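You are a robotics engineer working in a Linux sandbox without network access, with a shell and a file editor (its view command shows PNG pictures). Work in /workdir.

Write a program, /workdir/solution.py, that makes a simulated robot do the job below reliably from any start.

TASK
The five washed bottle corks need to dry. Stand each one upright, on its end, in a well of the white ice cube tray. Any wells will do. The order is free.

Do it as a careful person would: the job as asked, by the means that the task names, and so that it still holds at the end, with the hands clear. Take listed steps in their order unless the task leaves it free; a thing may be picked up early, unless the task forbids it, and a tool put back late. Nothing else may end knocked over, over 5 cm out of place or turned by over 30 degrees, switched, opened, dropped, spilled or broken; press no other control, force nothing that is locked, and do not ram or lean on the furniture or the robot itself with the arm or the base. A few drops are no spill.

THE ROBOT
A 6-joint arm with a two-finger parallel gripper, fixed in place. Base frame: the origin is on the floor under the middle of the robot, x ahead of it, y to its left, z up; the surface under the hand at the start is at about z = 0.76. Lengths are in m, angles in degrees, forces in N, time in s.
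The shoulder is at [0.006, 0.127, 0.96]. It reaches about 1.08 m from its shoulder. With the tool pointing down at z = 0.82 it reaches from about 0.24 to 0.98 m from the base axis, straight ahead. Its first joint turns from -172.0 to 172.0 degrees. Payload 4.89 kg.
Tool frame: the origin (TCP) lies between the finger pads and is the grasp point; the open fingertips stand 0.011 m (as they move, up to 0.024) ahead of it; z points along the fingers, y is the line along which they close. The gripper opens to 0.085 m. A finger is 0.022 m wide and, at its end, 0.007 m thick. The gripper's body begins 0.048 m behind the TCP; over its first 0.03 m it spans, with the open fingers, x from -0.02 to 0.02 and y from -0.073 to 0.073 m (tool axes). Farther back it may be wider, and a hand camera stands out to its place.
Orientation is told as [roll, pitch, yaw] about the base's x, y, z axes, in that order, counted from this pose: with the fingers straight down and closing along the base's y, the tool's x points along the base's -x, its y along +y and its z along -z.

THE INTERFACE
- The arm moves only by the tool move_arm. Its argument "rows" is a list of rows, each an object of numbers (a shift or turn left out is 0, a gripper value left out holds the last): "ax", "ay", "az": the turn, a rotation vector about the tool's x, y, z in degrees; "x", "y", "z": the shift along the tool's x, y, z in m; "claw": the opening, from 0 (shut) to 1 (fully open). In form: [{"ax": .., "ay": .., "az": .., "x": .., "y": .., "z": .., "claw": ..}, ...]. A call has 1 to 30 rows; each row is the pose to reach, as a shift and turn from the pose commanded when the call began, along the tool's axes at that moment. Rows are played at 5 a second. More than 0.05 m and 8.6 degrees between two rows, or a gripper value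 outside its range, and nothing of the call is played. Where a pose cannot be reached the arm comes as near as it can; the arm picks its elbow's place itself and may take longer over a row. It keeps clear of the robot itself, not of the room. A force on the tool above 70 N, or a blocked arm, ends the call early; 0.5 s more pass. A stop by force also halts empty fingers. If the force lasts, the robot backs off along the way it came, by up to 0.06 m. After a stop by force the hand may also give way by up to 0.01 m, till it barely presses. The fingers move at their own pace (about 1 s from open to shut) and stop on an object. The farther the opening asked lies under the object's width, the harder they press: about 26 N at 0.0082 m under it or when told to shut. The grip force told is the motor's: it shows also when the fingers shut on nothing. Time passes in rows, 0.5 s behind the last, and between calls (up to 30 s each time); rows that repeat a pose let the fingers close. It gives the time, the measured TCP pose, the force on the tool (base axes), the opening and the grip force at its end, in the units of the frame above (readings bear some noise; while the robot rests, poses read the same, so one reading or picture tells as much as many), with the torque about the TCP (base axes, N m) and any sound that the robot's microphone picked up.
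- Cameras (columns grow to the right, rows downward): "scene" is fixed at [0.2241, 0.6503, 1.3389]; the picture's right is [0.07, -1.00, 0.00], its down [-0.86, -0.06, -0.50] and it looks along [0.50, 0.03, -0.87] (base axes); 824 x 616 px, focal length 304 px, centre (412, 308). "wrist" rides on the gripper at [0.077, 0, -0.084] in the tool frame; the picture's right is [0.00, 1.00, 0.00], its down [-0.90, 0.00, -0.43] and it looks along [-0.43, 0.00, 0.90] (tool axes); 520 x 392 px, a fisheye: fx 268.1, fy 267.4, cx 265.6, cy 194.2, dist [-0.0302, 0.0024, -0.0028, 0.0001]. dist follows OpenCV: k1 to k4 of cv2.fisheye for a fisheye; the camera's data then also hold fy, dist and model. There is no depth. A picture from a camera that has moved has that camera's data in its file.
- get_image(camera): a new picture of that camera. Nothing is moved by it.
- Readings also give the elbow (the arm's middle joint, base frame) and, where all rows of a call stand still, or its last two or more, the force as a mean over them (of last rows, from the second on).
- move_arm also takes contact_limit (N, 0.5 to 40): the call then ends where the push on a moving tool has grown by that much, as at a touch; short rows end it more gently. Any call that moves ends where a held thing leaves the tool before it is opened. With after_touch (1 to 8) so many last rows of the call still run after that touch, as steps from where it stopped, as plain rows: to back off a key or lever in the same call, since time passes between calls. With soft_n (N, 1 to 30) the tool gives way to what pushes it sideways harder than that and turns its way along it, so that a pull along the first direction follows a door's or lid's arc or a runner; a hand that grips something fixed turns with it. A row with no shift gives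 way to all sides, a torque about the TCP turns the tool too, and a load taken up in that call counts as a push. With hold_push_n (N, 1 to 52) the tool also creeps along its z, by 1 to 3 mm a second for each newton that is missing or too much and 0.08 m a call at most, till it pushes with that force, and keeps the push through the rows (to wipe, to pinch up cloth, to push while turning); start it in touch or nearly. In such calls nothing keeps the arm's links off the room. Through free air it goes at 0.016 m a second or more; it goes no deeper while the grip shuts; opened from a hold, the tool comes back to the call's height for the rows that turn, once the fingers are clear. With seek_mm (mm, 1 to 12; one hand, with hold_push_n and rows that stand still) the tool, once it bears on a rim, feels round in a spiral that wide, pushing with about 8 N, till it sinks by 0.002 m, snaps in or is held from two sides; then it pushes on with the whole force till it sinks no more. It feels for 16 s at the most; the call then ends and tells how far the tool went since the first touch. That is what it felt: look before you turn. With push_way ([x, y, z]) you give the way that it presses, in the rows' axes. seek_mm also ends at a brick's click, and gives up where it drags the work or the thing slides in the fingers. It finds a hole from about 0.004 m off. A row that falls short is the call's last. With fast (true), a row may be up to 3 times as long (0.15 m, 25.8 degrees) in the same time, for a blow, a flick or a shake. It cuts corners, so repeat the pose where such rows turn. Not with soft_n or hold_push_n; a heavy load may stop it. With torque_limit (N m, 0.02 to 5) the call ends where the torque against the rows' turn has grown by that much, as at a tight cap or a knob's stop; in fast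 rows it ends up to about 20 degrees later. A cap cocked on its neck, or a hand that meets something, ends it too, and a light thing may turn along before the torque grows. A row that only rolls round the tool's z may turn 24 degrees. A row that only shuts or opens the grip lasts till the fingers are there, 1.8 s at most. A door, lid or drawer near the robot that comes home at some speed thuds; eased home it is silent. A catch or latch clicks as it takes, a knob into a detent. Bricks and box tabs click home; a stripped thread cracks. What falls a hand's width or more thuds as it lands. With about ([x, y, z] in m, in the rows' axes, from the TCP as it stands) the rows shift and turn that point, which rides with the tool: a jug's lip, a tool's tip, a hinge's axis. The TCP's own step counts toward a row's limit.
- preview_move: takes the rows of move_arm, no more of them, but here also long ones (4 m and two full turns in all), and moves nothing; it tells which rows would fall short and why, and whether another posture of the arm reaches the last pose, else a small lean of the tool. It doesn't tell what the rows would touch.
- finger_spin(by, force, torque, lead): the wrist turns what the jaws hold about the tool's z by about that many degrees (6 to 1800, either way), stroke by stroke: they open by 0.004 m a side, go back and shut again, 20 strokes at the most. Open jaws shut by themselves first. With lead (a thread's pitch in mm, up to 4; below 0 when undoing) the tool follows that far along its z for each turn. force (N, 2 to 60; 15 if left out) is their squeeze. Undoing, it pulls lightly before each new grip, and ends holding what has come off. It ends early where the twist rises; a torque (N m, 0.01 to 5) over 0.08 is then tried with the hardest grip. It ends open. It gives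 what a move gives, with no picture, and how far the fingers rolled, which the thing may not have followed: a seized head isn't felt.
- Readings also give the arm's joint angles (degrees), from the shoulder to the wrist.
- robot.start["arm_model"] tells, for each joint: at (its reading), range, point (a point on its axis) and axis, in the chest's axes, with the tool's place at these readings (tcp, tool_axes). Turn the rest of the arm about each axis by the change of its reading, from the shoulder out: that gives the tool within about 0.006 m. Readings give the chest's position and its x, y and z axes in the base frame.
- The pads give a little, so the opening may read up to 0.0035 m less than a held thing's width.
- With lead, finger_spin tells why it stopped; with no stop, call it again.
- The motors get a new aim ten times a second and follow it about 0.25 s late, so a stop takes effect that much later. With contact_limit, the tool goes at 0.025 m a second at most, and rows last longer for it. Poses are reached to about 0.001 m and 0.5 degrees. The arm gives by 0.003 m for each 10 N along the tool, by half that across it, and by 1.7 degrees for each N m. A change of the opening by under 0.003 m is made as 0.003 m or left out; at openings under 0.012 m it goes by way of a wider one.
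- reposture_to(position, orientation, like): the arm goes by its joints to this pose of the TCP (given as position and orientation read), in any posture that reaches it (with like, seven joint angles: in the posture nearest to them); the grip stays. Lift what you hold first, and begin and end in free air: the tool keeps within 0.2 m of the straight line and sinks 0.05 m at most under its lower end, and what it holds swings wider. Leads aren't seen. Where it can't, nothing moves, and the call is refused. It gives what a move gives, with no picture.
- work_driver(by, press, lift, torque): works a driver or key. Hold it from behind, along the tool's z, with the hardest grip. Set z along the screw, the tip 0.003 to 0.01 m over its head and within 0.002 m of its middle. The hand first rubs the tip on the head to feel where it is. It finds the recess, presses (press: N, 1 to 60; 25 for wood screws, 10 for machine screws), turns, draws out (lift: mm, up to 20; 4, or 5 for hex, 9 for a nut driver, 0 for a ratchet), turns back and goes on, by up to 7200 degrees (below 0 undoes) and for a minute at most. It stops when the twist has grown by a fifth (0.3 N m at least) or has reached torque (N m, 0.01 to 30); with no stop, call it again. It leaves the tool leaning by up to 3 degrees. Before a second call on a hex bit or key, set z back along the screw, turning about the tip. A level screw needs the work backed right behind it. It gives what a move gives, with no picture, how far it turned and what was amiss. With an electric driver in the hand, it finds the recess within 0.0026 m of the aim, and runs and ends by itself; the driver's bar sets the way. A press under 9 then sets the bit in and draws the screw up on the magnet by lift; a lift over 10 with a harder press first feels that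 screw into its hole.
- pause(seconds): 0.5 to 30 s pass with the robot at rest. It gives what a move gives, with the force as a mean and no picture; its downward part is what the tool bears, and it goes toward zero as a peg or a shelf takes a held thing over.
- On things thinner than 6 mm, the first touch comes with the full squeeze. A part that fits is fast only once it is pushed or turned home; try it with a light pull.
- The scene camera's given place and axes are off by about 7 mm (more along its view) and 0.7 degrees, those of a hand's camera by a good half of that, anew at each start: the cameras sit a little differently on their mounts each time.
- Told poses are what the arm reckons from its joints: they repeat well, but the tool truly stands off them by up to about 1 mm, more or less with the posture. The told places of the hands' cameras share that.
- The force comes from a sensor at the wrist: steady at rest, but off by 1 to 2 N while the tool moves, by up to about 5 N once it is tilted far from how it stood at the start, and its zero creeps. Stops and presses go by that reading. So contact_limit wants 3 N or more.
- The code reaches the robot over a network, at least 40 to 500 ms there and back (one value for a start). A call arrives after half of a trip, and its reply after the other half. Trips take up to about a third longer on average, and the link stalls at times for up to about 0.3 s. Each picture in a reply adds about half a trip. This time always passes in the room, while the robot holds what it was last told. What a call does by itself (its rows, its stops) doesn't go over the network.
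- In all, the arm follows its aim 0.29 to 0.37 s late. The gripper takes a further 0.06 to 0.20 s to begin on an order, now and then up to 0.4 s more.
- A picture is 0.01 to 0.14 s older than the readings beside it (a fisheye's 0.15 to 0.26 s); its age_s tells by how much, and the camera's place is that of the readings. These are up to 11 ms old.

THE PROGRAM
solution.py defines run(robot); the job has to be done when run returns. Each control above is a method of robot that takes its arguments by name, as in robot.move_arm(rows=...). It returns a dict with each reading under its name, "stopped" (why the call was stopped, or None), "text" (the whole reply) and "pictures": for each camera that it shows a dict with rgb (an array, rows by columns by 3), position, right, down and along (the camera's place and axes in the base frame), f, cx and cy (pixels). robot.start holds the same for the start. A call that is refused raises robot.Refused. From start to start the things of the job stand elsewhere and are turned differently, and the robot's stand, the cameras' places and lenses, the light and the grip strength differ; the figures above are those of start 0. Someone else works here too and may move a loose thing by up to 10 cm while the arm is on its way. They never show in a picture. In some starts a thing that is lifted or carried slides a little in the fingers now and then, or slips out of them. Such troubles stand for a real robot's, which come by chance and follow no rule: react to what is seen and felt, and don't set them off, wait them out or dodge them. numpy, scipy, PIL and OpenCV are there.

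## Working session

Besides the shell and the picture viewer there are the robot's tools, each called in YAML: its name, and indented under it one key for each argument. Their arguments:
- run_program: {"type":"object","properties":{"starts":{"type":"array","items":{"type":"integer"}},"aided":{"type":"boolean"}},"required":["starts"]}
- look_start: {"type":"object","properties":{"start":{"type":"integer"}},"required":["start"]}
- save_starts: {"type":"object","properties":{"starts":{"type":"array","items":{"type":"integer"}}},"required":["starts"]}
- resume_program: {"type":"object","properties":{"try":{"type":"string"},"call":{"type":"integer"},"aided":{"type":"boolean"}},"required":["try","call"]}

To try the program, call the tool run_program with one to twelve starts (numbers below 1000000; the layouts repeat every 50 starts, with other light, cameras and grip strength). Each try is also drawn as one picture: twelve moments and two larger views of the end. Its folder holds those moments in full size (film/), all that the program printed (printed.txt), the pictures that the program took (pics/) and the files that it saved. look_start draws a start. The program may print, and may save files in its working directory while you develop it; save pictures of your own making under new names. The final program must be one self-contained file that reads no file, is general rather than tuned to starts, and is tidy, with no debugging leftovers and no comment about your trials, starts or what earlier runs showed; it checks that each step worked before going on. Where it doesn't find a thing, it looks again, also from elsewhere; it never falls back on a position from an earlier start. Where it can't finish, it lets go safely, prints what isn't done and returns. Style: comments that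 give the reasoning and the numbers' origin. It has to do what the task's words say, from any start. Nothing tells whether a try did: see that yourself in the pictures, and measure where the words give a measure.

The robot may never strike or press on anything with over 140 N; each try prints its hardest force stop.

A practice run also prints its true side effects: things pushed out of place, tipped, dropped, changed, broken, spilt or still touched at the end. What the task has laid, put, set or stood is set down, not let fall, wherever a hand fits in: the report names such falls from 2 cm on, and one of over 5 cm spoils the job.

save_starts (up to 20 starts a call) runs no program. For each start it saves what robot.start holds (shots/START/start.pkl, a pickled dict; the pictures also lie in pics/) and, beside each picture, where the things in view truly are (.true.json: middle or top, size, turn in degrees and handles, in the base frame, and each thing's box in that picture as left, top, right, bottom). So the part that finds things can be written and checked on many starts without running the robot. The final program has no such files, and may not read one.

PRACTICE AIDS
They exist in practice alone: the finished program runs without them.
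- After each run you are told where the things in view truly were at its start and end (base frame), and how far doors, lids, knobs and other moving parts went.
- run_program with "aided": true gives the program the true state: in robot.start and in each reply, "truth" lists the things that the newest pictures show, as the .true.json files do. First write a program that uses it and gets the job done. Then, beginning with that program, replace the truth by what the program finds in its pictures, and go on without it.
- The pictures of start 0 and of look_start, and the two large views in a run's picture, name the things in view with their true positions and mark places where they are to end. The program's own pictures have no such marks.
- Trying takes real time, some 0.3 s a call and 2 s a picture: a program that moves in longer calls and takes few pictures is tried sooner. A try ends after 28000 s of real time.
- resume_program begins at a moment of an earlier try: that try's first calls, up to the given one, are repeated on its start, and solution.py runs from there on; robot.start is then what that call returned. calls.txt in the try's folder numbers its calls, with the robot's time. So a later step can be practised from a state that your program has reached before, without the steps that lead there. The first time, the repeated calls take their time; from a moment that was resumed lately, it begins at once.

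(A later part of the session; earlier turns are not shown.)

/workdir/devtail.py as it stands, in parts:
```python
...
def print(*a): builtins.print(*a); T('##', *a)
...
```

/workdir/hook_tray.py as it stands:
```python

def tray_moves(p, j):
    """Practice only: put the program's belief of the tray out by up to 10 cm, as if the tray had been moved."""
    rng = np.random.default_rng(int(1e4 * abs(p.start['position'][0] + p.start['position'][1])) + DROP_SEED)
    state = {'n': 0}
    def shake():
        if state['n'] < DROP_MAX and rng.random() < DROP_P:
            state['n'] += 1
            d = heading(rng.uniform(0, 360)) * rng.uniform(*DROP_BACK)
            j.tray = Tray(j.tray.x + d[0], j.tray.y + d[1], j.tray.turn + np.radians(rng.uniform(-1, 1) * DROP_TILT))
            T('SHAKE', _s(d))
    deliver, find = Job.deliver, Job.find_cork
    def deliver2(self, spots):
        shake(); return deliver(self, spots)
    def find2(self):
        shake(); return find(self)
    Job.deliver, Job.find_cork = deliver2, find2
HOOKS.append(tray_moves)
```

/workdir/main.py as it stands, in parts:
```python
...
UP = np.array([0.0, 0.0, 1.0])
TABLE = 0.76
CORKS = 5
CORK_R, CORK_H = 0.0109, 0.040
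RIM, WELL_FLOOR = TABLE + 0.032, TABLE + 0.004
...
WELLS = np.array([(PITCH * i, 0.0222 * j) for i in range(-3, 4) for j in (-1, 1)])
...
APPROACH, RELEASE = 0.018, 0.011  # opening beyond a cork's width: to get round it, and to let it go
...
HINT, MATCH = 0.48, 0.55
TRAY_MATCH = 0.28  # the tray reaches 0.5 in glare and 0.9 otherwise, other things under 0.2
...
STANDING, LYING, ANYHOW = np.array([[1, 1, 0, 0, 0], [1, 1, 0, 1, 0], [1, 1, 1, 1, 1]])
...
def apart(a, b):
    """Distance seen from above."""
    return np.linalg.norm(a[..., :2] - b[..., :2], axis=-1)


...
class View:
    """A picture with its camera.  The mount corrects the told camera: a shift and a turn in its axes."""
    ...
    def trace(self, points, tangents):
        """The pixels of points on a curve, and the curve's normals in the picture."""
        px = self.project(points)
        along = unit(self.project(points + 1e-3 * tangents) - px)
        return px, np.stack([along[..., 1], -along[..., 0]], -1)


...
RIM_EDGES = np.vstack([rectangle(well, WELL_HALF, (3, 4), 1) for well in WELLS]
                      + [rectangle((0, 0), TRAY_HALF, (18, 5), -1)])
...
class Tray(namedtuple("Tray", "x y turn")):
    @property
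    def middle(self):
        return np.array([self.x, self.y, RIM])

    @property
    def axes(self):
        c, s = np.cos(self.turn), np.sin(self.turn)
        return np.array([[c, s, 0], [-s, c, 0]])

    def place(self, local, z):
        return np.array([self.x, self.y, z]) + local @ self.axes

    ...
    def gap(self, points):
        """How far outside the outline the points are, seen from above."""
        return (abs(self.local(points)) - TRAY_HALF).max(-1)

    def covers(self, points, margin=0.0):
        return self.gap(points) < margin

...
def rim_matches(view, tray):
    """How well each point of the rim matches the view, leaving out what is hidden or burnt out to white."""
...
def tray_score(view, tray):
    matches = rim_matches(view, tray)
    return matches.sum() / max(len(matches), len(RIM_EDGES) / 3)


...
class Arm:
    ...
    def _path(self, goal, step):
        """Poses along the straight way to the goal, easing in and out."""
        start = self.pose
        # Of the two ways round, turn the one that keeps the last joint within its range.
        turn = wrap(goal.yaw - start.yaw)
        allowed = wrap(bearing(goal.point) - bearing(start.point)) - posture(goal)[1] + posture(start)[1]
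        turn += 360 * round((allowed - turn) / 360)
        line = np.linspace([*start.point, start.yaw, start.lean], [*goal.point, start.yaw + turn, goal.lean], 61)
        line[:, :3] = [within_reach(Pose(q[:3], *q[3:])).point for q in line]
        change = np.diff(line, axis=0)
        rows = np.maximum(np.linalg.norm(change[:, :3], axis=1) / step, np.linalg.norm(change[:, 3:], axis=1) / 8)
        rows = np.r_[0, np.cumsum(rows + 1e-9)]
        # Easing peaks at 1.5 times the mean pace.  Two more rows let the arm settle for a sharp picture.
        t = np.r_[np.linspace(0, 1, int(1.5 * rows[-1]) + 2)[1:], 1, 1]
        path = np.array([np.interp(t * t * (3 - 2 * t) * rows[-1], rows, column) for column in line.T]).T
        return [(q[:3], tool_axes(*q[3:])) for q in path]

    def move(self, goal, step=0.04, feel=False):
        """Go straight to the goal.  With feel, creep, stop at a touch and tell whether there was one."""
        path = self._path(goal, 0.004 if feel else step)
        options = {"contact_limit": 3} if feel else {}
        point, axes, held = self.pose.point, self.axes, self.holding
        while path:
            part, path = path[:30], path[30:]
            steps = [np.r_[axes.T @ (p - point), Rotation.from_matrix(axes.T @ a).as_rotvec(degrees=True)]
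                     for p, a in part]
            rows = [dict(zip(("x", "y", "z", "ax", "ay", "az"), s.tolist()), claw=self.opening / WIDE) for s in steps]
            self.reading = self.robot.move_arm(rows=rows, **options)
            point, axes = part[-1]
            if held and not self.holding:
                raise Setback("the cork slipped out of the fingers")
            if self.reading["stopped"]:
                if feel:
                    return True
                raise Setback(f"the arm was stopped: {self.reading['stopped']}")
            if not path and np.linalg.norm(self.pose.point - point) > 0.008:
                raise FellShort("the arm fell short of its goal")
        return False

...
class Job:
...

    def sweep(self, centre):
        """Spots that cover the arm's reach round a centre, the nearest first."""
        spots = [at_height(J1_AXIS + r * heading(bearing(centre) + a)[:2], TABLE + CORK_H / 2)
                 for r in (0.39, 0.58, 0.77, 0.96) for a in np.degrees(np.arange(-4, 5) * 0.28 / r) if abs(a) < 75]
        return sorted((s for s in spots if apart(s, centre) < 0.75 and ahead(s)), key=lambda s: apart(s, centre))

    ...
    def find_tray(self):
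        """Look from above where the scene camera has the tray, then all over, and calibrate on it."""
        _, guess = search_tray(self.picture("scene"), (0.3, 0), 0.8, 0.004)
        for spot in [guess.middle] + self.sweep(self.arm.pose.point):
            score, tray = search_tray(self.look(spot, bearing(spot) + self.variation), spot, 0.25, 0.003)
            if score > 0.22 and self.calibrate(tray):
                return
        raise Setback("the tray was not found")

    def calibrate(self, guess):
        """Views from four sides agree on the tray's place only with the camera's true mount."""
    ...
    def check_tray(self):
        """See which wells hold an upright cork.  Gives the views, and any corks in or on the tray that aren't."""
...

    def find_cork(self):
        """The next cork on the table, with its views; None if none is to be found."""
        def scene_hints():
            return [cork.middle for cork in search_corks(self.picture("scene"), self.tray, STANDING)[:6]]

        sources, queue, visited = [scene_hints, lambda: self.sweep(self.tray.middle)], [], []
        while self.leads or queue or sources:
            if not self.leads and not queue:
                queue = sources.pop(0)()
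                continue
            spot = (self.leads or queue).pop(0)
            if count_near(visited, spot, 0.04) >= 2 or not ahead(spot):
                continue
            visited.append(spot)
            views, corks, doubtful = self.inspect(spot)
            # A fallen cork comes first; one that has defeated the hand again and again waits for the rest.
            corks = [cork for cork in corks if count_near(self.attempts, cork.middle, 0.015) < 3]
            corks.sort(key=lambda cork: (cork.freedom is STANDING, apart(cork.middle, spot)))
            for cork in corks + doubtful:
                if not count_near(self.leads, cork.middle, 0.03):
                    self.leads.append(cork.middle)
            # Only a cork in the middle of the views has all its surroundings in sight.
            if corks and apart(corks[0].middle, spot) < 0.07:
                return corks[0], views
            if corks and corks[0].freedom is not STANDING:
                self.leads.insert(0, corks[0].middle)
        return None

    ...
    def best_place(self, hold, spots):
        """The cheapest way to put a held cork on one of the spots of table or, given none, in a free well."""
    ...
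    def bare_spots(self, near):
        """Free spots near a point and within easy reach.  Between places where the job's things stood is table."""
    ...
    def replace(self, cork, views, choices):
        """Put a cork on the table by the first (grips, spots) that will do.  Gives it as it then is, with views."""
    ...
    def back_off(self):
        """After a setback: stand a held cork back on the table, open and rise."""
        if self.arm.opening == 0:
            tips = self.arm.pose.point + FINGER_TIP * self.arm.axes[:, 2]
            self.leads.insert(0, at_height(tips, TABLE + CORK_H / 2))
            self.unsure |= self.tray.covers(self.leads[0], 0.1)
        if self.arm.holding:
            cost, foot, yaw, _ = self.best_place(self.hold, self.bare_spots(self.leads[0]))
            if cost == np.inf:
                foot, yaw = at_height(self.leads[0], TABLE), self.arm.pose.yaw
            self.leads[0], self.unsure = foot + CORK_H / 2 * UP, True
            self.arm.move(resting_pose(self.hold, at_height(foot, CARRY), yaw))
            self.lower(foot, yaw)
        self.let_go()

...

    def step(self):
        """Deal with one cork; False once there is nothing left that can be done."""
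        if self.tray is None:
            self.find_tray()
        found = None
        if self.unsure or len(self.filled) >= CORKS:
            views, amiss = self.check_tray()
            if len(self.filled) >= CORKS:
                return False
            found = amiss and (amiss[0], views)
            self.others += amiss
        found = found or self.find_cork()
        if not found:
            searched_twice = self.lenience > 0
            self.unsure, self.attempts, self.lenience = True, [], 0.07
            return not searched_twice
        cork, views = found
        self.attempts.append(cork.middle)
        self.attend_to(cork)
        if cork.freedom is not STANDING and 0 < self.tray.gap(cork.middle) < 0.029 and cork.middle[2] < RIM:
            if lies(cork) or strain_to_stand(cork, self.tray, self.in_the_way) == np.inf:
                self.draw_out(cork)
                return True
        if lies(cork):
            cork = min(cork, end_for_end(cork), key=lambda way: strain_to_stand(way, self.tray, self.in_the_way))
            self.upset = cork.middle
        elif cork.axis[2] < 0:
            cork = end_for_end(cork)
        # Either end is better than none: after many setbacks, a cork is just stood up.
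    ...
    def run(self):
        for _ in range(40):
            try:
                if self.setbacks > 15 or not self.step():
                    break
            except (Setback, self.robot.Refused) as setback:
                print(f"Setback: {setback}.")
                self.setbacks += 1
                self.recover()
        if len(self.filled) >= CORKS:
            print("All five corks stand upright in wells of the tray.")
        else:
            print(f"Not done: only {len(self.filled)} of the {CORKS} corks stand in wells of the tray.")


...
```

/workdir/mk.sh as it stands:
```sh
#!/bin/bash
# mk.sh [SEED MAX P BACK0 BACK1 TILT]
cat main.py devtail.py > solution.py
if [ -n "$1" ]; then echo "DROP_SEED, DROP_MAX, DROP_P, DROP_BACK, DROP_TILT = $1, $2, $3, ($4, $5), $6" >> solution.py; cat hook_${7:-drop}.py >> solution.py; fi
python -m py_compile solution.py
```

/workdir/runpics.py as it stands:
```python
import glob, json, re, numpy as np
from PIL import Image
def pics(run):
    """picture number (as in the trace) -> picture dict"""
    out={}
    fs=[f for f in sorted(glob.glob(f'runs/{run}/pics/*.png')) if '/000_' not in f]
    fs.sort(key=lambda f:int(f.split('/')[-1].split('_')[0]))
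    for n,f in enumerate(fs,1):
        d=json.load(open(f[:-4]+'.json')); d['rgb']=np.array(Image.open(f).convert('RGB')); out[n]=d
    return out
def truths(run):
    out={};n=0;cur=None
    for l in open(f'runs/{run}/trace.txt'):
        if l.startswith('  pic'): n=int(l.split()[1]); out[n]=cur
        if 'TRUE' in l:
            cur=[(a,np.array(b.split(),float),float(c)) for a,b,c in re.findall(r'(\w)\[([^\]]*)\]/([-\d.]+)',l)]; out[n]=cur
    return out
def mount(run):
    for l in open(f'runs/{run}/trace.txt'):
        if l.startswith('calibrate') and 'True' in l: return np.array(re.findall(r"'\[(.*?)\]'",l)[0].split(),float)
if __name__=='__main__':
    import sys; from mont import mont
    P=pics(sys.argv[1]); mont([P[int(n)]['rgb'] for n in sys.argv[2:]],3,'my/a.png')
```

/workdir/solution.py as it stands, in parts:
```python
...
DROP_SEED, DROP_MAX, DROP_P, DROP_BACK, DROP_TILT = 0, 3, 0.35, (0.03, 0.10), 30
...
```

```bash
cd /workdir && cat > x2.py <<'EOF'
import sys, glob, re, numpy as np
from main import *
from runpics import *
rows=[]
for run in sys.argv[1:]:
    run=run.split('/')[-1]
    P=pics(run); m=mount(run); tray=None
    for l in open(f'runs/{run}/trace.txt'):
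        if l.startswith('calibrate') and 'True' in l or l.startswith('track_tray'):
            tray=Tray(*map(float,re.findall(r"'\((.*?)\)'",l)[0].split(',')))
        if l.startswith('inspect'):
            spot=np.array(re.findall(r'\[(.*?)\]',l)[0].split(),float)
            ns=[int(x) for x in re.findall(r'V(\d+)',l)[:2]]
        if l.startswith('best_grip') and tray.covers(spot,0.13):
            vs=[View(P[n],m) for n in ns]
            rows.append((max(tray_score(v,tray) for v in vs),tray.gap(spot),max(len(rim_matches(v,tray)) for v in vs)/len(RIM_EDGES),run))
rows.sort()
for r in rows: print('%.2f gap %.3f seen %.2f'%r[:3],r[3])
EOF
python x2.py runs/024_* runs/023_*
```

```text
0.00 gap 0.096 seen 0.00 023_start68
0.00 gap 0.101 seen 0.00 024_start81
0.01 gap 0.087 seen 0.00 023_start73
0.04 gap 0.127 seen 0.01 023_start76
0.13 gap 0.076 seen 0.05 024_start80
0.32 gap 0.054 seen 0.11 024_start88
0.53 gap 0.078 seen 0.18 023_start65
0.54 gap 0.084 seen 0.18 023_start70
0.67 gap 0.080 seen 0.23 024_start88
0.71 gap 0.072 seen 0.24 024_start87
0.83 gap 0.127 seen 0.28 023_start72
0.85 gap 0.081 seen 0.29 023_start66
0.91 gap 0.064 seen 0.79 023_start76
0.92 gap 0.108 seen 0.31 023_start65
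0.96 gap 0.114 seen 0.50 023_start71
0.97 gap 0.094 seen 0.90 023_start68
0.97 gap 0.092 seen 0.88 023_start63
0.97 gap 0.048 seen 0.67 023_start71
0.98 gap 0.064 seen 0.64 023_start70
0.98 gap 0.100 seen 0.83 023_start64
0.98 gap 0.087 seen 0.43 024_start33
0.98 gap 0.050 seen 0.85 024_start39
0.98 gap 0.098 seen 0.42 023_start73
0.98 gap 0.116 seen 0.93 023_start72
0.98 gap 0.074 seen 0.69 023_start70
0.98 gap 0.106 seen 0.53 023_start66
0.98 gap 0.056 seen 0.42 023_start63
0.98 gap 0.125 seen 0.86 023_start72
0.99 gap 0.076 seen 0.49 024_start87
0.99 gap 0.130 seen 0.69 023_start73
0.99 gap 0.092 seen 0.63 023_start74
0.99 gap 0.028 seen 0.74 024_start87
0.99 gap 0.057 seen 0.76 023_start65
0.99 gap 0.108 seen 0.71 024_start78
0.99 gap 0.113 seen 0.90 023_start74
0.99 gap 0.113 seen 0.47 024_start39
0.99 gap 0.121 seen 0.82 023_start63
0.99 gap 0.094 seen 0.60 024_start82
0.99 gap 0.055 seen 0.68 023_start77
0.99 gap 0.064 seen 0.88 024_start78
0.99 gap 0.081 seen 0.63 024_start34
0.99 gap 0.051 seen 0.61 023_start66
0.99 gap 0.085 seen 0.66 023_start70
0.99 gap 0.036 seen 0.85 023_start72
0.99 gap 0.090 seen 0.82 024_start87
0.99 gap 0.100 seen 0.62 024_start81
0.99 gap 0.066 seen 0.88 023_start71
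0.99 gap 0.064 seen 0.76 024_start81
0.99 gap 0.056 seen 0.82 024_start85
0.99 gap 0.088 seen 0.58 024_start82
0.99 gap 0.075 seen 0.38 024_start39
1.00 gap 0.056 seen 0.59 024_start83
```

```bash
cd /workdir && python - <<'EOF'
s=open('main.py').read()
def rep(a,b,n=1):
    global s
    assert s.count(a)==n,(a,s.count(a))
    s=s.replace(a,b)
rep('''    @property
    def in_the_way(self):''','''    def tray_has_moved(self, cork, views):
        """Asked before going for a cork: parts of a moved tray can pass for one, or be in the fingers' way."""
        wells = self.tray.place(WELLS, RIM)
        if self.tray.covers(cork.middle, 0.13) and max(tray_score(view, self.tray) for view in views) < MATCH:
            self.check_tray()
        return apart(wells, self.tray.place(WELLS, RIM)).max() > 0.005

    @property
    def in_the_way(self):''')
rep('''        cork, views = found
        self.attempts.append''','''        cork, views = found
        if self.tray_has_moved(cork, views):
            return True
        self.attempts.append''')
rep('''self.best_place(self.hold, self.bare_spots(self.leads[0]))''','''self.best_place(self.hold, self.bare_spots(self.vacated[-1]))''')
rep('''"""After a setback: stand a held cork back on the table, open and rise."""''','''"""After a setback: stand a held cork back where it came from, open and rise."""''')
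open('main.py','w').write(s)
EOF
python - <<'EOF'
s=open('/workdir/hook_tray.py').read()
s=s.replace("if state['n'] < DROP_MAX and rng.random() < DROP_P:","if state['n'] < DROP_MAX and rng.random() < DROP_P and (state.get('t') is None or apart(state['t'].middle, j.tray.middle) < .01):")
s=s.replace("            state['n'] += 1\n","            state['n'] += 1; state['t'] = j.tray\n")
open('/workdir/hook_tray.py','w').write(s)
EOF
./mk.sh 0 3 0.35 0.03 0.10 30 tray
```

```text
(no output)
```

run_program:
  starts: [129,55,60,62,79,67]
  aided: true

```text
start 129: the program ran to its end; ended at 323 s after 131 calls; force stops 0; side effects: none; picture: runs/027_start129/film.png
truly, at the start (base frame, m): cork middle [0.761, 0.446, 0.78], turned -116.0 degrees; ice cube tray middle [0.419, 0.586, 0.776], turned 4.0 degrees; cork middle [0.668, 0.446, 0.78], turned 114.0 degrees; cork middle [0.68, 0.581, 0.78], turned 47.0 degrees; cork middle [0.271, 0.372, 0.78], turned 98.0 degrees; cork middle [0.473, 0.412, 0.78], turned 163.0 degrees
truly, at the end (base frame, m): cork middle [0.352, 0.559, 0.784], turned -86.0 degrees; ice cube tray middle [0.419, 0.586, 0.776], turned 4.0 degrees; cork middle [0.383, 0.604, 0.784], turned 109.0 degrees; cork middle [0.42, 0.563, 0.784], turned 59.0 degrees; cork middle [0.453, 0.61, 0.784], turned 122.0 degrees; cork middle [0.313, 0.6, 0.784], turned -164.0 degrees; round loaf middle [0.45, 0.85, 0.812], turned -90.0 degrees; spoon middle [0.22, 0.86, 0.764], turned 0.0 degrees; cider cup middle [0.723, 0.791, 0.789], turned -127.0 degrees; breakfast bowl middle [0.22, 0.98, 0.792], turned 23.0 degrees
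All five corks stand upright in wells of the tray.

start 55: the program ran to its end; ended at 434 s after 167 calls; force stops 0; side effects: none; picture: runs/027_start55/film.png
truly, at the start (base frame, m): cork middle [0.683, 0.556, 0.78], turned -104.0 degrees; ice cube tray middle [0.425, 0.69, 0.776], turned -3.0 degrees; cork middle [0.843, 0.508, 0.78], turned 87.0 degrees; cork middle [0.535, 0.53, 0.78], turned -39.0 degrees; cork middle [0.193, 0.391, 0.78], turned 10.0 degrees; cork middle [0.194, 0.567, 0.78], turned -99.0 degrees
truly, at the end (base frame, m): cork middle [0.424, 0.667, 0.784], turned -88.0 degrees; ice cube tray middle [0.425, 0.69, 0.776], turned -3.0 degrees; cork middle [0.53, 0.661, 0.784], turned 103.0 degrees; cork middle [0.392, 0.713, 0.784], turned -22.0 degrees; cork middle [0.354, 0.673, 0.784], turned 16.0 degrees; cork middle [0.321, 0.717, 0.784], turned -103.0 degrees; round loaf middle [0.45, 0.9, 0.812], turned -90.0 degrees; spoon middle [0.22, 0.91, 0.764], turned 0.0 degrees; cider cup middle [0.723, 0.841, 0.789], turned -127.0 degrees; breakfast bowl middle [0.22, 1.03, 0.792], turned 23.0 degrees; jam jar middle [0.52, 1.09, 0.809], turned -24.0 degrees
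All five corks stand upright in wells of the tray.

start 60: the program ran to its end; ended at 500 s after 205 calls; force stops 0; side effects: none; picture: runs/027_start60/film.png
truly, at the start (base frame, m): cork middle [0.893, 0.288, 0.78], turned -31.0 degrees; ice cube tray middle [0.484, 0.597, 0.776], turned 8.0 degrees; cork middle [0.733, 0.34, 0.78], turned 118.0 degrees; cork middle [0.67, 0.588, 0.78], turned -136.0 degrees; cork middle [0.49, 0.469, 0.78], turned -137.0 degrees; cork middle [0.478, 0.261, 0.78], turned -90.0 degrees
truly, at the end (base frame, m): cork middle [0.487, 0.575, 0.784], turned -82.0 degrees; ice cube tray middle [0.485, 0.597, 0.776], turned 8.0 degrees; cork middle [0.516, 0.624, 0.784], turned 146.0 degrees; cork middle [0.42, 0.565, 0.784], turned -127.0 degrees; cork middle [0.447, 0.614, 0.784], turned -128.0 degrees; cork middle [0.378, 0.603, 0.784], turned -51.0 degrees; round loaf middle [0.55, 0.8, 0.812], turned -90.0 degrees; spoon middle [0.32, 0.81, 0.764], turned 0.0 degrees; breakfast bowl middle [0.32, 0.93, 0.792], turned 23.0 degrees; cider cup middle [0.823, 0.74, 0.789], turned -127.0 degrees; jam jar middle [0.62, 0.99, 0.809], turned -24.0 degrees
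Setback: no place would take the cork.
All five corks stand upright in wells of the tray.

start 62: the program ran to its end; ended at 357 s after 155 calls; force stops 0; side effects: none; picture: runs/027_start62/film.png
truly, at the start (base frame, m): cork middle [0.596, 0.503, 0.78], turned -142.0 degrees; ice cube tray middle [0.365, 0.634, 0.776], turned 165.0 degrees; cork middle [0.746, 0.471, 0.78], turned -119.0 degrees; cork middle [0.658, 0.457, 0.78], turned 57.0 degrees; cork middle [0.56, 0.459, 0.78], turned -4.0 degrees; cork middle [0.354, 0.355, 0.78], turned 179.0 degrees
truly, at the end (base frame, m): cork middle [0.338, 0.665, 0.784], turned -117.0 degrees; ice cube tray middle [0.365, 0.634, 0.776], turned 165.0 degrees; cork middle [0.293, 0.63, 0.784], turned -94.0 degrees; cork middle [0.36, 0.611, 0.784], turned 81.0 degrees; cork middle [0.27, 0.683, 0.784], turned 31.0 degrees; cork middle [0.405, 0.645, 0.784], turned -167.0 degrees; round loaf middle [0.5, 0.85, 0.812], turned -90.0 degrees; spoon middle [0.27, 0.86, 0.764], turned 0.0 degrees; breakfast bowl middle [0.27, 0.98, 0.792], turned 23.0 degrees
All five corks stand upright in wells of the tray.

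start 79: the program ran to its end; ended at 375 s after 131 calls; force stops 0; side effects: none; picture: runs/027_start79/film.png
truly, at the start (base frame, m): cork middle [0.761, 0.446, 0.78], turned -116.0 degrees; ice cube tray middle [0.419, 0.586, 0.776], turned 4.0 degrees; cork middle [0.668, 0.446, 0.78], turned 114.0 degrees; cork middle [0.68, 0.581, 0.78], turned 47.0 degrees; cork middle [0.271, 0.372, 0.78], turned 98.0 degrees; cork middle [0.473, 0.412, 0.78], turned 163.0 degrees
truly, at the end (base frame, m): cork middle [0.421, 0.563, 0.784], turned -89.0 degrees; ice cube tray middle [0.419, 0.586, 0.776], turned 4.0 degrees; cork middle [0.383, 0.606, 0.784], turned 138.0 degrees; cork middle [0.453, 0.611, 0.784], turned 61.0 degrees; cork middle [0.351, 0.558, 0.784], turned 112.0 degrees; cork middle [0.312, 0.598, 0.784], turned -174.0 degrees; round loaf middle [0.45, 0.85, 0.812], turned -90.0 degrees; spoon middle [0.22, 0.86, 0.764], turned 0.0 degrees; cider cup middle [0.723, 0.791, 0.789], turned -127.0 degrees; breakfast bowl middle [0.22, 0.98, 0.792], turned 23.0 degrees
All five corks stand upright in wells of the tray.

start 67: the program ran to its end; ended at 367 s after 164 calls; force stops 0; side effects: none; picture: runs/027_start67/film.png
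truly, at the start (base frame, m): cork middle [0.713, -0.559, 0.78], turned 29.0 degrees; ice cube tray middle [0.905, -0.26, 0.776], turned -130.0 degrees; cork middle [0.706, -0.313, 0.78], turned -47.0 degrees; cork middle [0.551, -0.254, 0.78], turned 128.0 degrees; cork middle [0.696, -0.115, 0.78], turned 49.0 degrees; cork middle [0.786, -0.086, 0.78], turned -177.0 degrees
truly, at the end (base frame, m): cork middle [0.855, -0.356, 0.784], turned 50.0 degrees; ice cube tray middle [0.905, -0.26, 0.776], turned -130.0 degrees; cork middle [0.888, -0.247, 0.784], turned -38.0 degrees; cork middle [0.9, -0.302, 0.784], turned 139.0 degrees; cork middle [0.843, -0.301, 0.784], turned 39.0 degrees; cork middle [0.933, -0.193, 0.784], turned -177.0 degrees; round loaf middle [1.096, -0.46, 0.812], turned 135.0 degrees; cider cup middle [0.861, -0.611, 0.789], turned 98.0 degrees; spoon middle [1.266, -0.304, 0.764], turned -135.0 degrees
All five corks stand upright in wells of the tray.
```

```bash
cd /workdir && python - <<'EOF'
s=open('main.py').read()
def rep(a,b,n=1):
    global s
    assert s.count(a)==n,(a,s.count(a))
    s=s.replace(a,b)
rep('''TABLE = 0.76
''','''TABLE = 0.76  # as the robot's description gives it
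''')
rep('''        change = np.diff(line, axis=0)
''','''        # A row may take 0.05 m and 8.6 degrees; the steps stay under that.
        change = np.diff(line, axis=0)
''')
rep('''        options = {"contact_limit": 3} if feel else {}
''','''        options = {"contact_limit": 3} if feel else {}  # the least that the force sensor's drift allows
''')
rep('''            if score > 0.22 and self.calibrate(tray):
''','''            if score > 0.8 * TRAY_MATCH and self.calibrate(tray):  # a rough search matches less well
''')
rep('''        if cork.freedom is not STANDING and 0 < self.tray.gap(cork.middle) < 0.029 and cork.middle[2] < RIM:
''','''        # So near the tray, there is no room for a finger between it and a fallen cork.
        hemmed_in = 0 < self.tray.gap(cork.middle) < CORK_R + APPROACH and cork.middle[2] < RIM
        if hemmed_in and cork.freedom is not STANDING:
''')
rep('''        for _ in range(40):
            try:
                if self.setbacks > 15 or not self.step():
''','''        # The job takes six steps if all goes well; the limits leave room for several mishaps with each cork.
        for _ in range(8 * CORKS):
            try:
                if self.setbacks > 3 * CORKS or not self.step():
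''')
rep('''    def sweep(self, centre):
        """Spots that cover the arm's reach round a centre, the nearest first."""
''','''    def sweep(self, centre):
        """Spots, a view's size apart, that cover the arm's reach round a centre; the nearest first."""
''')
rep('''    def find_cork(self):
        """The next cork on the table, with its views; None if none is to be found."""
''','''    def find_cork(self):
        """The next cork on the table, with its views; None if none is to be found.

        Spots where one was seen come first, then what the scene camera suggests, then a sweep."""
''')
rep('''    def step(self):
        """Deal with one cork; False once there is nothing left that can be done."""
''','''    def step(self):
        """Deal with one cork; False once the job is seen to be done, or nothing is left that can be done."""
''')
open('main.py','w').write(s)
EOF
awk 'length>118{print FILENAME":"FNR": "length": "$0}' main.py
python - <<'EOF'
import pickle,glob,numpy as np
R=[]
for f in glob.glob('/workdir/shots/*/start.pkl'):
    d=pickle.load(open(f,'rb')); m=d['arm_model']
    j=m['joints'][0] if 'joints' in m else list(m.values())[0]
    R.append(list(j['point'])+list(d['chest position']))
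R=np.array(R); print(len(R),R.min(0),R.max(0))
EOF
grep -n -i 'start\|trial\|run ' main.py | grep '#\|"""' ; sed -n '/def step/,$p' main.py
```

```text
772:    """How many of the corks the straight way from start to end leads over."""
    def step(self):
        """Deal with one cork; False once the job is seen to be done, or nothing is left that can be done."""
        if self.tray is None:
            self.find_tray()
        found = None
        if self.unsure or len(self.filled) >= CORKS:
            views, amiss = self.check_tray()
            if len(self.filled) >= CORKS:
                return False
            found = amiss and (amiss[0], views)
            self.others += amiss
        found = found or self.find_cork()
        if not found:
            searched_twice = self.lenience > 0
            self.unsure, self.attempts, self.lenience = True, [], 0.07
            return not searched_twice
        cork, views = found
        if self.tray_has_moved(cork, views):
            return True
        self.attempts.append(cork.middle)
        self.attend_to(cork)
        # So near the tray, there is no room for a finger between it and a fallen cork.
        hemmed_in = 0 < self.tray.gap(cork.middle) < CORK_R + APPROACH and cork.middle[2] < RIM
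        if hemmed_in and cork.freedom is not STANDING:
            if lies(cork) or strain_to_stand(cork, self.tray, self.in_the_way) == np.inf:
                self.draw_out(cork)
                return True
        if lies(cork):
            cork = min(cork, end_for_end(cork), key=lambda way: strain_to_stand(way, self.tray, self.in_the_way))
            self.upset = cork.middle
        elif cork.axis[2] < 0:
            cork = end_for_end(cork)
        # Either end is better than none: after many setbacks, a cork is just stood up.
        if self.upset is not None and apart(self.upset, cork.middle) < 0.015 and self.portraits and self.setbacks < 8:
            cork, views = self.restore(cork, views, self.portraits[-1])
        self.upset = None
        grip = self.best_grip(cork, standing_grips(cork), None)
        if grip:
            self.pick(cork, views, grip)
            self.deliver(None)
        else:
            # No one grip serves both here and at a well: it goes by way of a better spot.
            spots = [spot for spot in self.bare_spots(cork.middle) if apart(spot, cork.middle) > 0.04]
            kinds = [standing_grips, lying_grips] if lies(cork) else [standing_grips]
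            self.replace(cork, views, [(grips(cork), spots) for grips in kinds])
        return True

    def run(self):
        # The job takes six steps if all goes well; the limits leave room for several mishaps with each cork.
        for _ in range(8 * CORKS):
            try:
                if self.setbacks > 3 * CORKS or not self.step():
                    break
            except (Setback, self.robot.Refused) as setback:
                print(f"Setback: {setback}.")
                self.setbacks += 1
                self.recover()
        if len(self.filled) >= CORKS:
            print("All five corks stand upright in wells of the tray.")
        else:
            print(f"Not done: only {len(self.filled)} of the {CORKS} corks stand in wells of the tray.")


def run(robot):
    Job(robot).run()Traceback (most recent call last):
  File "<stdin>", line 6, in <module>
TypeError: list indices must be integers or slices, not str
```

```bash
cd /workdir && python - <<'EOF'
import pickle,glob,numpy as np
R=[]
fs=glob.glob('/workdir/shots/*/start.pkl')
d=pickle.load(open(fs[0],'rb')); print(str(d['arm_model'])[:500])
for f in fs:
    d=pickle.load(open(f,'rb')); m=d['arm_model']
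    while not (isinstance(m,dict) and 'point' in m):
        m = m[0] if isinstance(m,list) else (m['joints'] if 'joints' in m else list(m.values())[0])
    R.append(list(m['point'])+list(d['chest position']))
R=np.array(R); print(len(R),R.min(0),R.max(0))
EOF
echo >> main.py; tail -c 60 main.py | od -c | tail -3
```

```text
{'at': [9.25, 4.49, 0.0, 106.65, 111.17, 89.97, 9.42], 'range': [[-170.0, 170.0], [-95.0, 112.0], [0.0, 0.0], [2.0, 164.0], [-66.0, 273.0], [-170.0, 170.0], [-175.0, 175.0]], 'point': [[0.06, 0.0, 0.0], [0.0378, 0.1362, 0.0], [0.0378, 0.1362, 0.0], [0.0917, 0.0123, 0.4237], [0.4526, 0.071, 0.2824], [0.4321, 0.1964, 0.2824], [0.5309, 0.2125, 0.1824]], 'axis': [[0.0, 0.0, 1.0], [-0.1608, 0.987, 0.0], [0.0, 0.0, 0.0], [-0.1608, 0.987, 0.0], [0.1608, -0.987, 0.0], [-0.987, -0.1608, -0.0007], [0.0006
0000040   b   o   t   )   :  \n                   J   o   b   (   r   o
0000060   b   o   t   )   .   r   u   n   (   )  \n  \n
0000074Traceback (most recent call last):
  File "<stdin>", line 10, in <module>
ValueError: setting an array element with a sequence. The requested array has an inhomogeneous shape after 2 dimensions. The detected shape was (40, 10) + inhomogeneous part.
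```

```bash
cd /workdir && python - <<'EOF'
import pickle,glob,numpy as np
s=open('main.py').read().rstrip('\n')+'\n'; open('main.py','w').write(s)
R=np.array([list((d:=pickle.load(open(f,'rb')))['arm_model']['point'][0])+list(d['chest position']) for f in glob.glob('/workdir/shots/*/start.pkl')])
print(len(R),R.min(0),R.max(0))
EOF
./mk.sh 3 2 0.5 0.03 0.35 10
```

```text
40 [ 6.000e-02  0.000e+00  0.000e+00 -2.000e-04 -2.000e-04  9.598e-01] [6.000e-02 0.000e+00 0.000e+00 2.000e-04 2.000e-04 9.603e-01]
```

run_program:
  starts: [105,108,113,117,121,126,130,137]
  aided: true

```text
start 105: the program ran to its end; ended at 776 s after 308 calls; force stops 0; side effects: none; picture: runs/028_start105/film.png
truly, at the start (base frame, m): cork middle [0.683, 0.556, 0.78], turned -104.0 degrees; ice cube tray middle [0.425, 0.69, 0.776], turned -3.0 degrees; cork middle [0.843, 0.508, 0.78], turned 87.0 degrees; cork middle [0.535, 0.53, 0.78], turned -39.0 degrees; cork middle [0.193, 0.391, 0.78], turned 10.0 degrees; cork middle [0.194, 0.567, 0.78], turned -99.0 degrees
truly, at the end (base frame, m): cork middle [0.424, 0.668, 0.784], turned -88.0 degrees; ice cube tray middle [0.425, 0.69, 0.776], turned -3.0 degrees; cork middle [0.529, 0.661, 0.784], turned 114.0 degrees; cork middle [0.391, 0.714, 0.784], turned 54.0 degrees; cork middle [0.354, 0.671, 0.784], turned 16.0 degrees; cork middle [0.321, 0.718, 0.784], turned -102.0 degrees; round loaf middle [0.45, 0.9, 0.812], turned -90.0 degrees; spoon middle [0.22, 0.91, 0.764], turned 0.0 degrees; cider cup middle [0.723, 0.841, 0.789], turned -127.0 degrees; breakfast bowl middle [0.22, 1.03, 0.792], turned 23.0 degrees; jam jar middle [0.52, 1.09, 0.809], turned -24.0 degrees
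Setback: injected drop.
Setback: injected drop.
All five corks stand upright in wells of the tray.

start 108: the program ran to its end; ended at 427 s after 180 calls; force stops 0; side effects: none; picture: runs/028_start108/film.png
truly, at the start (base frame, m): cork middle [0.904, 0.452, 0.78], turned 63.0 degrees; ice cube tray middle [0.528, 0.548, 0.776], turned 9.0 degrees; cork middle [0.621, 0.284, 0.78], turned -65.0 degrees; cork middle [0.519, 0.313, 0.78], turned -167.0 degrees; cork middle [0.321, 0.548, 0.78], turned -15.0 degrees; cork middle [0.269, 0.588, 0.78], turned 82.0 degrees
truly, at the end (base frame, m): cork middle [0.596, 0.577, 0.784], turned -58.0 degrees; ice cube tray middle [0.526, 0.548, 0.776], turned 9.0 degrees; cork middle [0.522, 0.57, 0.784], turned -56.0 degrees; cork middle [0.493, 0.519, 0.784], turned -156.0 degrees; cork middle [0.425, 0.509, 0.784], turned -7.0 degrees; cork middle [0.452, 0.559, 0.784], turned 56.0 degrees; round loaf middle [0.55, 0.8, 0.812], turned -90.0 degrees; spoon middle [0.32, 0.81, 0.764], turned 0.0 degrees; cider cup middle [0.823, 0.741, 0.789], turned -127.0 degrees; breakfast bowl middle [0.32, 0.93, 0.792], turned 23.0 degrees
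Setback: injected drop.
Setback: injected drop.
All five corks stand upright in wells of the tray.

start 113: the program ran to its end; ended at 719 s after 260 calls; force stops 0; side effects: none; picture: runs/028_start113/film.png
truly, at the start (base frame, m): cork middle [0.694, 0.328, 0.78], turned -177.0 degrees; ice cube tray middle [0.555, 0.445, 0.776], turned 67.0 degrees; cork middle [0.843, 0.542, 0.78], turned 118.0 degrees; cork middle [0.729, 0.576, 0.78], turned -28.0 degrees; cork middle [0.427, 0.506, 0.78], turned -179.0 degrees; cork middle [0.416, 0.688, 0.78], turned 105.0 degrees
truly, at the end (base frame, m): cork middle [0.534, 0.339, 0.784], turned -169.0 degrees; ice cube tray middle [0.555, 0.445, 0.776], turned 67.0 degrees; cork middle [0.589, 0.468, 0.784], turned 109.0 degrees; cork middle [0.617, 0.534, 0.784], turned -25.0 degrees; cork middle [0.563, 0.404, 0.784], turned 167.0 degrees; cork middle [0.508, 0.39, 0.784], turned -122.0 degrees; round loaf middle [0.55, 0.85, 0.812], turned -90.0 degrees
Setback: injected drop.
Setback: a cork is not where it was.
Setback: injected drop.
All five corks stand upright in wells of the tray.

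start 117: the program ran to its end; ended at 762 s after 289 calls; force stops 0; side effects: none; picture: runs/028_start117/film.png
truly, at the start (base frame, m): cork middle [0.713, -0.559, 0.78], turned 29.0 degrees; ice cube tray middle [0.905, -0.26, 0.776], turned -130.0 degrees; cork middle [0.706, -0.313, 0.78], turned -47.0 degrees; cork middle [0.551, -0.254, 0.78], turned 128.0 degrees; cork middle [0.696, -0.115, 0.78], turned 49.0 degrees; cork middle [0.786, -0.086, 0.78], turned -177.0 degrees
truly, at the end (base frame, m): cork middle [0.842, -0.3, 0.784], turned 28.0 degrees; ice cube tray middle [0.905, -0.26, 0.776], turned -130.0 degrees; cork middle [0.854, -0.355, 0.784], turned 32.0 degrees; cork middle [0.933, -0.192, 0.784], turned 169.0 degrees; cork middle [0.889, -0.246, 0.784], turned 61.0 degrees; cork middle [0.901, -0.301, 0.784], turned -99.0 degrees; round loaf middle [1.096, -0.46, 0.812], turned 135.0 degrees; cider cup middle [0.861, -0.611, 0.789], turned 98.0 degrees; spoon middle [1.266, -0.304, 0.764], turned -135.0 degrees
Setback: a cork is not where it was.
Setback: injected drop.
Setback: injected drop.
All five corks stand upright in wells of the tray.

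start 121: the program ran to its end; ended at 432 s after 180 calls; force stops 0; side effects: none; picture: runs/028_start121/film.png
truly, at the start (base frame, m): cork middle [0.621, 0.468, 0.78], turned 130.0 degrees; ice cube tray middle [0.605, 0.589, 0.776], turned -177.0 degrees; cork middle [0.425, 0.334, 0.78], turned 31.0 degrees; cork middle [0.748, 0.287, 0.78], turned 32.0 degrees; cork middle [0.42, 0.622, 0.78], turned 0.0 degrees; cork middle [0.355, 0.584, 0.78], turned -26.0 degrees
truly, at the end (base frame, m): cork middle [0.569, 0.608, 0.784], turned 154.0 degrees; ice cube tray middle [0.605, 0.589, 0.776], turned -177.0 degrees; cork middle [0.639, 0.613, 0.784], turned 34.0 degrees; cork middle [0.5, 0.605, 0.784], turned 67.0 degrees; cork middle [0.501, 0.561, 0.784], turned 2.0 degrees; cork middle [0.606, 0.567, 0.784], turned -23.0 degrees; round loaf middle [0.5, 0.8, 0.812], turned -90.0 degrees; cider cup middle [0.773, 0.741, 0.789], turned -127.0 degrees; jam jar middle [0.57, 0.99, 0.809], turned -24.0 degrees; spoon middle [0.27, 0.81, 0.764], turned 0.0 degrees
Setback: a cork is not where it was.
Setback: injected drop.
Setback: injected drop.
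All five corks stand upright in wells of the tray.

start 126: the program ran to its end; ended at 615 s after 216 calls; force stops 0; side effects: none; picture: runs/028_start126/film.png
truly, at the start (base frame, m): cork middle [0.721, 0.375, 0.78], turned -29.0 degrees; ice cube tray middle [0.408, 0.567, 0.776], turned 178.0 degrees; cork middle [0.774, 0.318, 0.78], turned -159.0 degrees; cork middle [0.82, 0.429, 0.78], turned 44.0 degrees; cork middle [0.27, 0.39, 0.78], turned -28.0 degrees; cork middle [0.436, 0.681, 0.78], turned -162.0 degrees
truly, at the end (base frame, m): cork middle [0.374, 0.59, 0.784], turned 84.0 degrees; ice cube tray middle [0.408, 0.567, 0.776], turned 178.0 degrees; cork middle [0.444, 0.588, 0.784], turned -162.0 degrees; cork middle [0.338, 0.547, 0.784], turned 83.0 degrees; cork middle [0.407, 0.544, 0.784], turned -37.0 degrees; cork middle [0.304, 0.593, 0.784], turned -156.0 degrees; spoon middle [0.32, 0.86, 0.764], turned 0.0 degrees; round loaf middle [0.55, 0.85, 0.812], turned -90.0 degrees; breakfast bowl middle [0.32, 0.98, 0.792], turned 23.0 degrees
Setback: injected drop.
Setback: injected drop.
Setback: a cork is not where it was.
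All five corks stand upright in wells of the tray.

start 130: the program ran to its end; ended at 436 s after 180 calls; force stops 0; side effects: none; picture: runs/028_start130/film.png
truly, at the start (base frame, m): cork middle [0.626, 0.318, 0.78], turned -93.0 degrees; ice cube tray middle [0.654, 0.558, 0.776], turned -171.0 degrees; cork middle [0.46, 0.441, 0.78], turned 164.0 degrees; cork middle [0.369, 0.343, 0.78], turned -2.0 degrees; cork middle [0.285, 0.571, 0.78], turned 15.0 degrees; cork middle [0.226, 0.53, 0.78], turned 169.0 degrees; spoon middle [0.22, 0.86, 0.764], turned 0.0 degrees; round loaf middle [0.45, 0.85, 0.812], turned -90.0 degrees
truly, at the end (base frame, m): cork middle [0.546, 0.564, 0.784], turned -90.0 degrees; ice cube tray middle [0.654, 0.558, 0.776], turned -171.0 degrees; cork middle [0.616, 0.574, 0.784], turned 172.0 degrees; cork middle [0.587, 0.524, 0.784], turned -11.0 degrees; cork middle [0.552, 0.52, 0.784], turned -16.0 degrees; cork middle [0.719, 0.59, 0.784], turned 178.0 degrees; cider cup middle [0.723, 0.791, 0.789], turned -127.0 degrees; round loaf middle [0.45, 0.85, 0.812], turned -90.0 degrees
Setback: injected drop.
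Setback: injected drop.
Setback: a cork is not where it was.
All five corks stand upright in wells of the tray.

start 137: the program ran to its end; ended at 548 s after 234 calls; force stops 0; side effects: none; picture: runs/028_start137/film.png
truly, at the start (base frame, m): cork middle [0.544, 0.565, 0.78], turned 78.0 degrees; ice cube tray middle [0.372, 0.618, 0.776], turned -172.0 degrees; cork middle [0.598, 0.53, 0.78], turned -66.0 degrees; cork middle [0.678, 0.494, 0.78], turned -120.0 degrees; cork middle [0.427, 0.477, 0.78], turned 81.0 degrees; cork middle [0.187, 0.463, 0.78], turned -109.0 degrees
truly, at the end (base frame, m): cork middle [0.306, 0.586, 0.784], turned 88.0 degrees; ice cube tray middle [0.372, 0.618, 0.776], turned -172.0 degrees; cork middle [0.375, 0.595, 0.784], turned -56.0 degrees; cork middle [0.404, 0.645, 0.784], turned -113.0 degrees; cork middle [0.334, 0.634, 0.784], turned 88.0 degrees; cork middle [0.264, 0.625, 0.784], turned 20.0 degrees; round loaf middle [0.45, 0.85, 0.812], turned -90.0 degrees; spoon middle [0.22, 0.86, 0.764], turned 0.0 degrees; breakfast bowl middle [0.22, 0.98, 0.792], turned 23.0 degrees; cider cup middle [0.723, 0.791, 0.789], turned -127.0 degrees
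Setback: injected drop.
Setback: injected drop.
Setback: a cork is not where it was.
All five corks stand upright in wells of the tray.
```

```bash
cd /workdir && python chk.py '028_*'; cp main.py my/main_v5.py; cp main.py solution.py; python -m py_compile solution.py; grep -n 'open(\|truth\|import ' solution.py
```

```text
028_start105 [0, 0, 0, 0, 0, -127] close 0.70 verify 0.83 track 0.89 Fmax 2 insp 17 short 0 lum 89 burnt 0.00 lowerFail 0
028_start108 [0, 0, 0, 0, 0, -127] close 0.75 verify 0.74 track 0.70 Fmax 2 insp 6 short 0 lum 154 burnt 0.12 lowerFail 0
028_start113 [0, 0, 0, 0, 0] close 0.69 verify 0.75 track 0.10 Fmax 3 insp 12 short 0 lum 117 burnt 0.00 lowerFail 0
028_start117 [0, 0, 0, 0, 0, 98] close 0.71 verify 0.86 track 0.91 Fmax 3 insp 13 short 0 lum 123 burnt 0.00 lowerFail 0
028_start121 [0, 0, 0, 0, 0, -127] close 0.68 verify 0.79 track 0.78 Fmax 1 insp 8 short 0 lum 137 burnt 0.03 lowerFail 0
028_start126 [0, 0, 0, 0, 0] close 0.62 verify 0.82 track 0.84 Fmax 3 insp 14 short 0 lum 131 burnt 0.03 lowerFail 0
028_start130 [0, 0, 0, 0, 0, -127] close 0.69 verify 0.82 track 0.20 Fmax 1 insp 9 short 0 lum 130 burnt 0.05 lowerFail 0
028_start137 [0, 0, 0, 0, 0, -127] close 0.76 verify 0.81 track 0.97 Fmax 4 insp 10 short 0 lum 99 burnt 0.00 lowerFail 0
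11:from collections import namedtuple
12:from contextlib import suppress
13:from itertools import product
15:import cv2
16:import numpy as np
17:from scipy.ndimage import maximum_filter
18:from scipy.optimize import least_squares
19:from scipy.spatial.transform import Rotation
```

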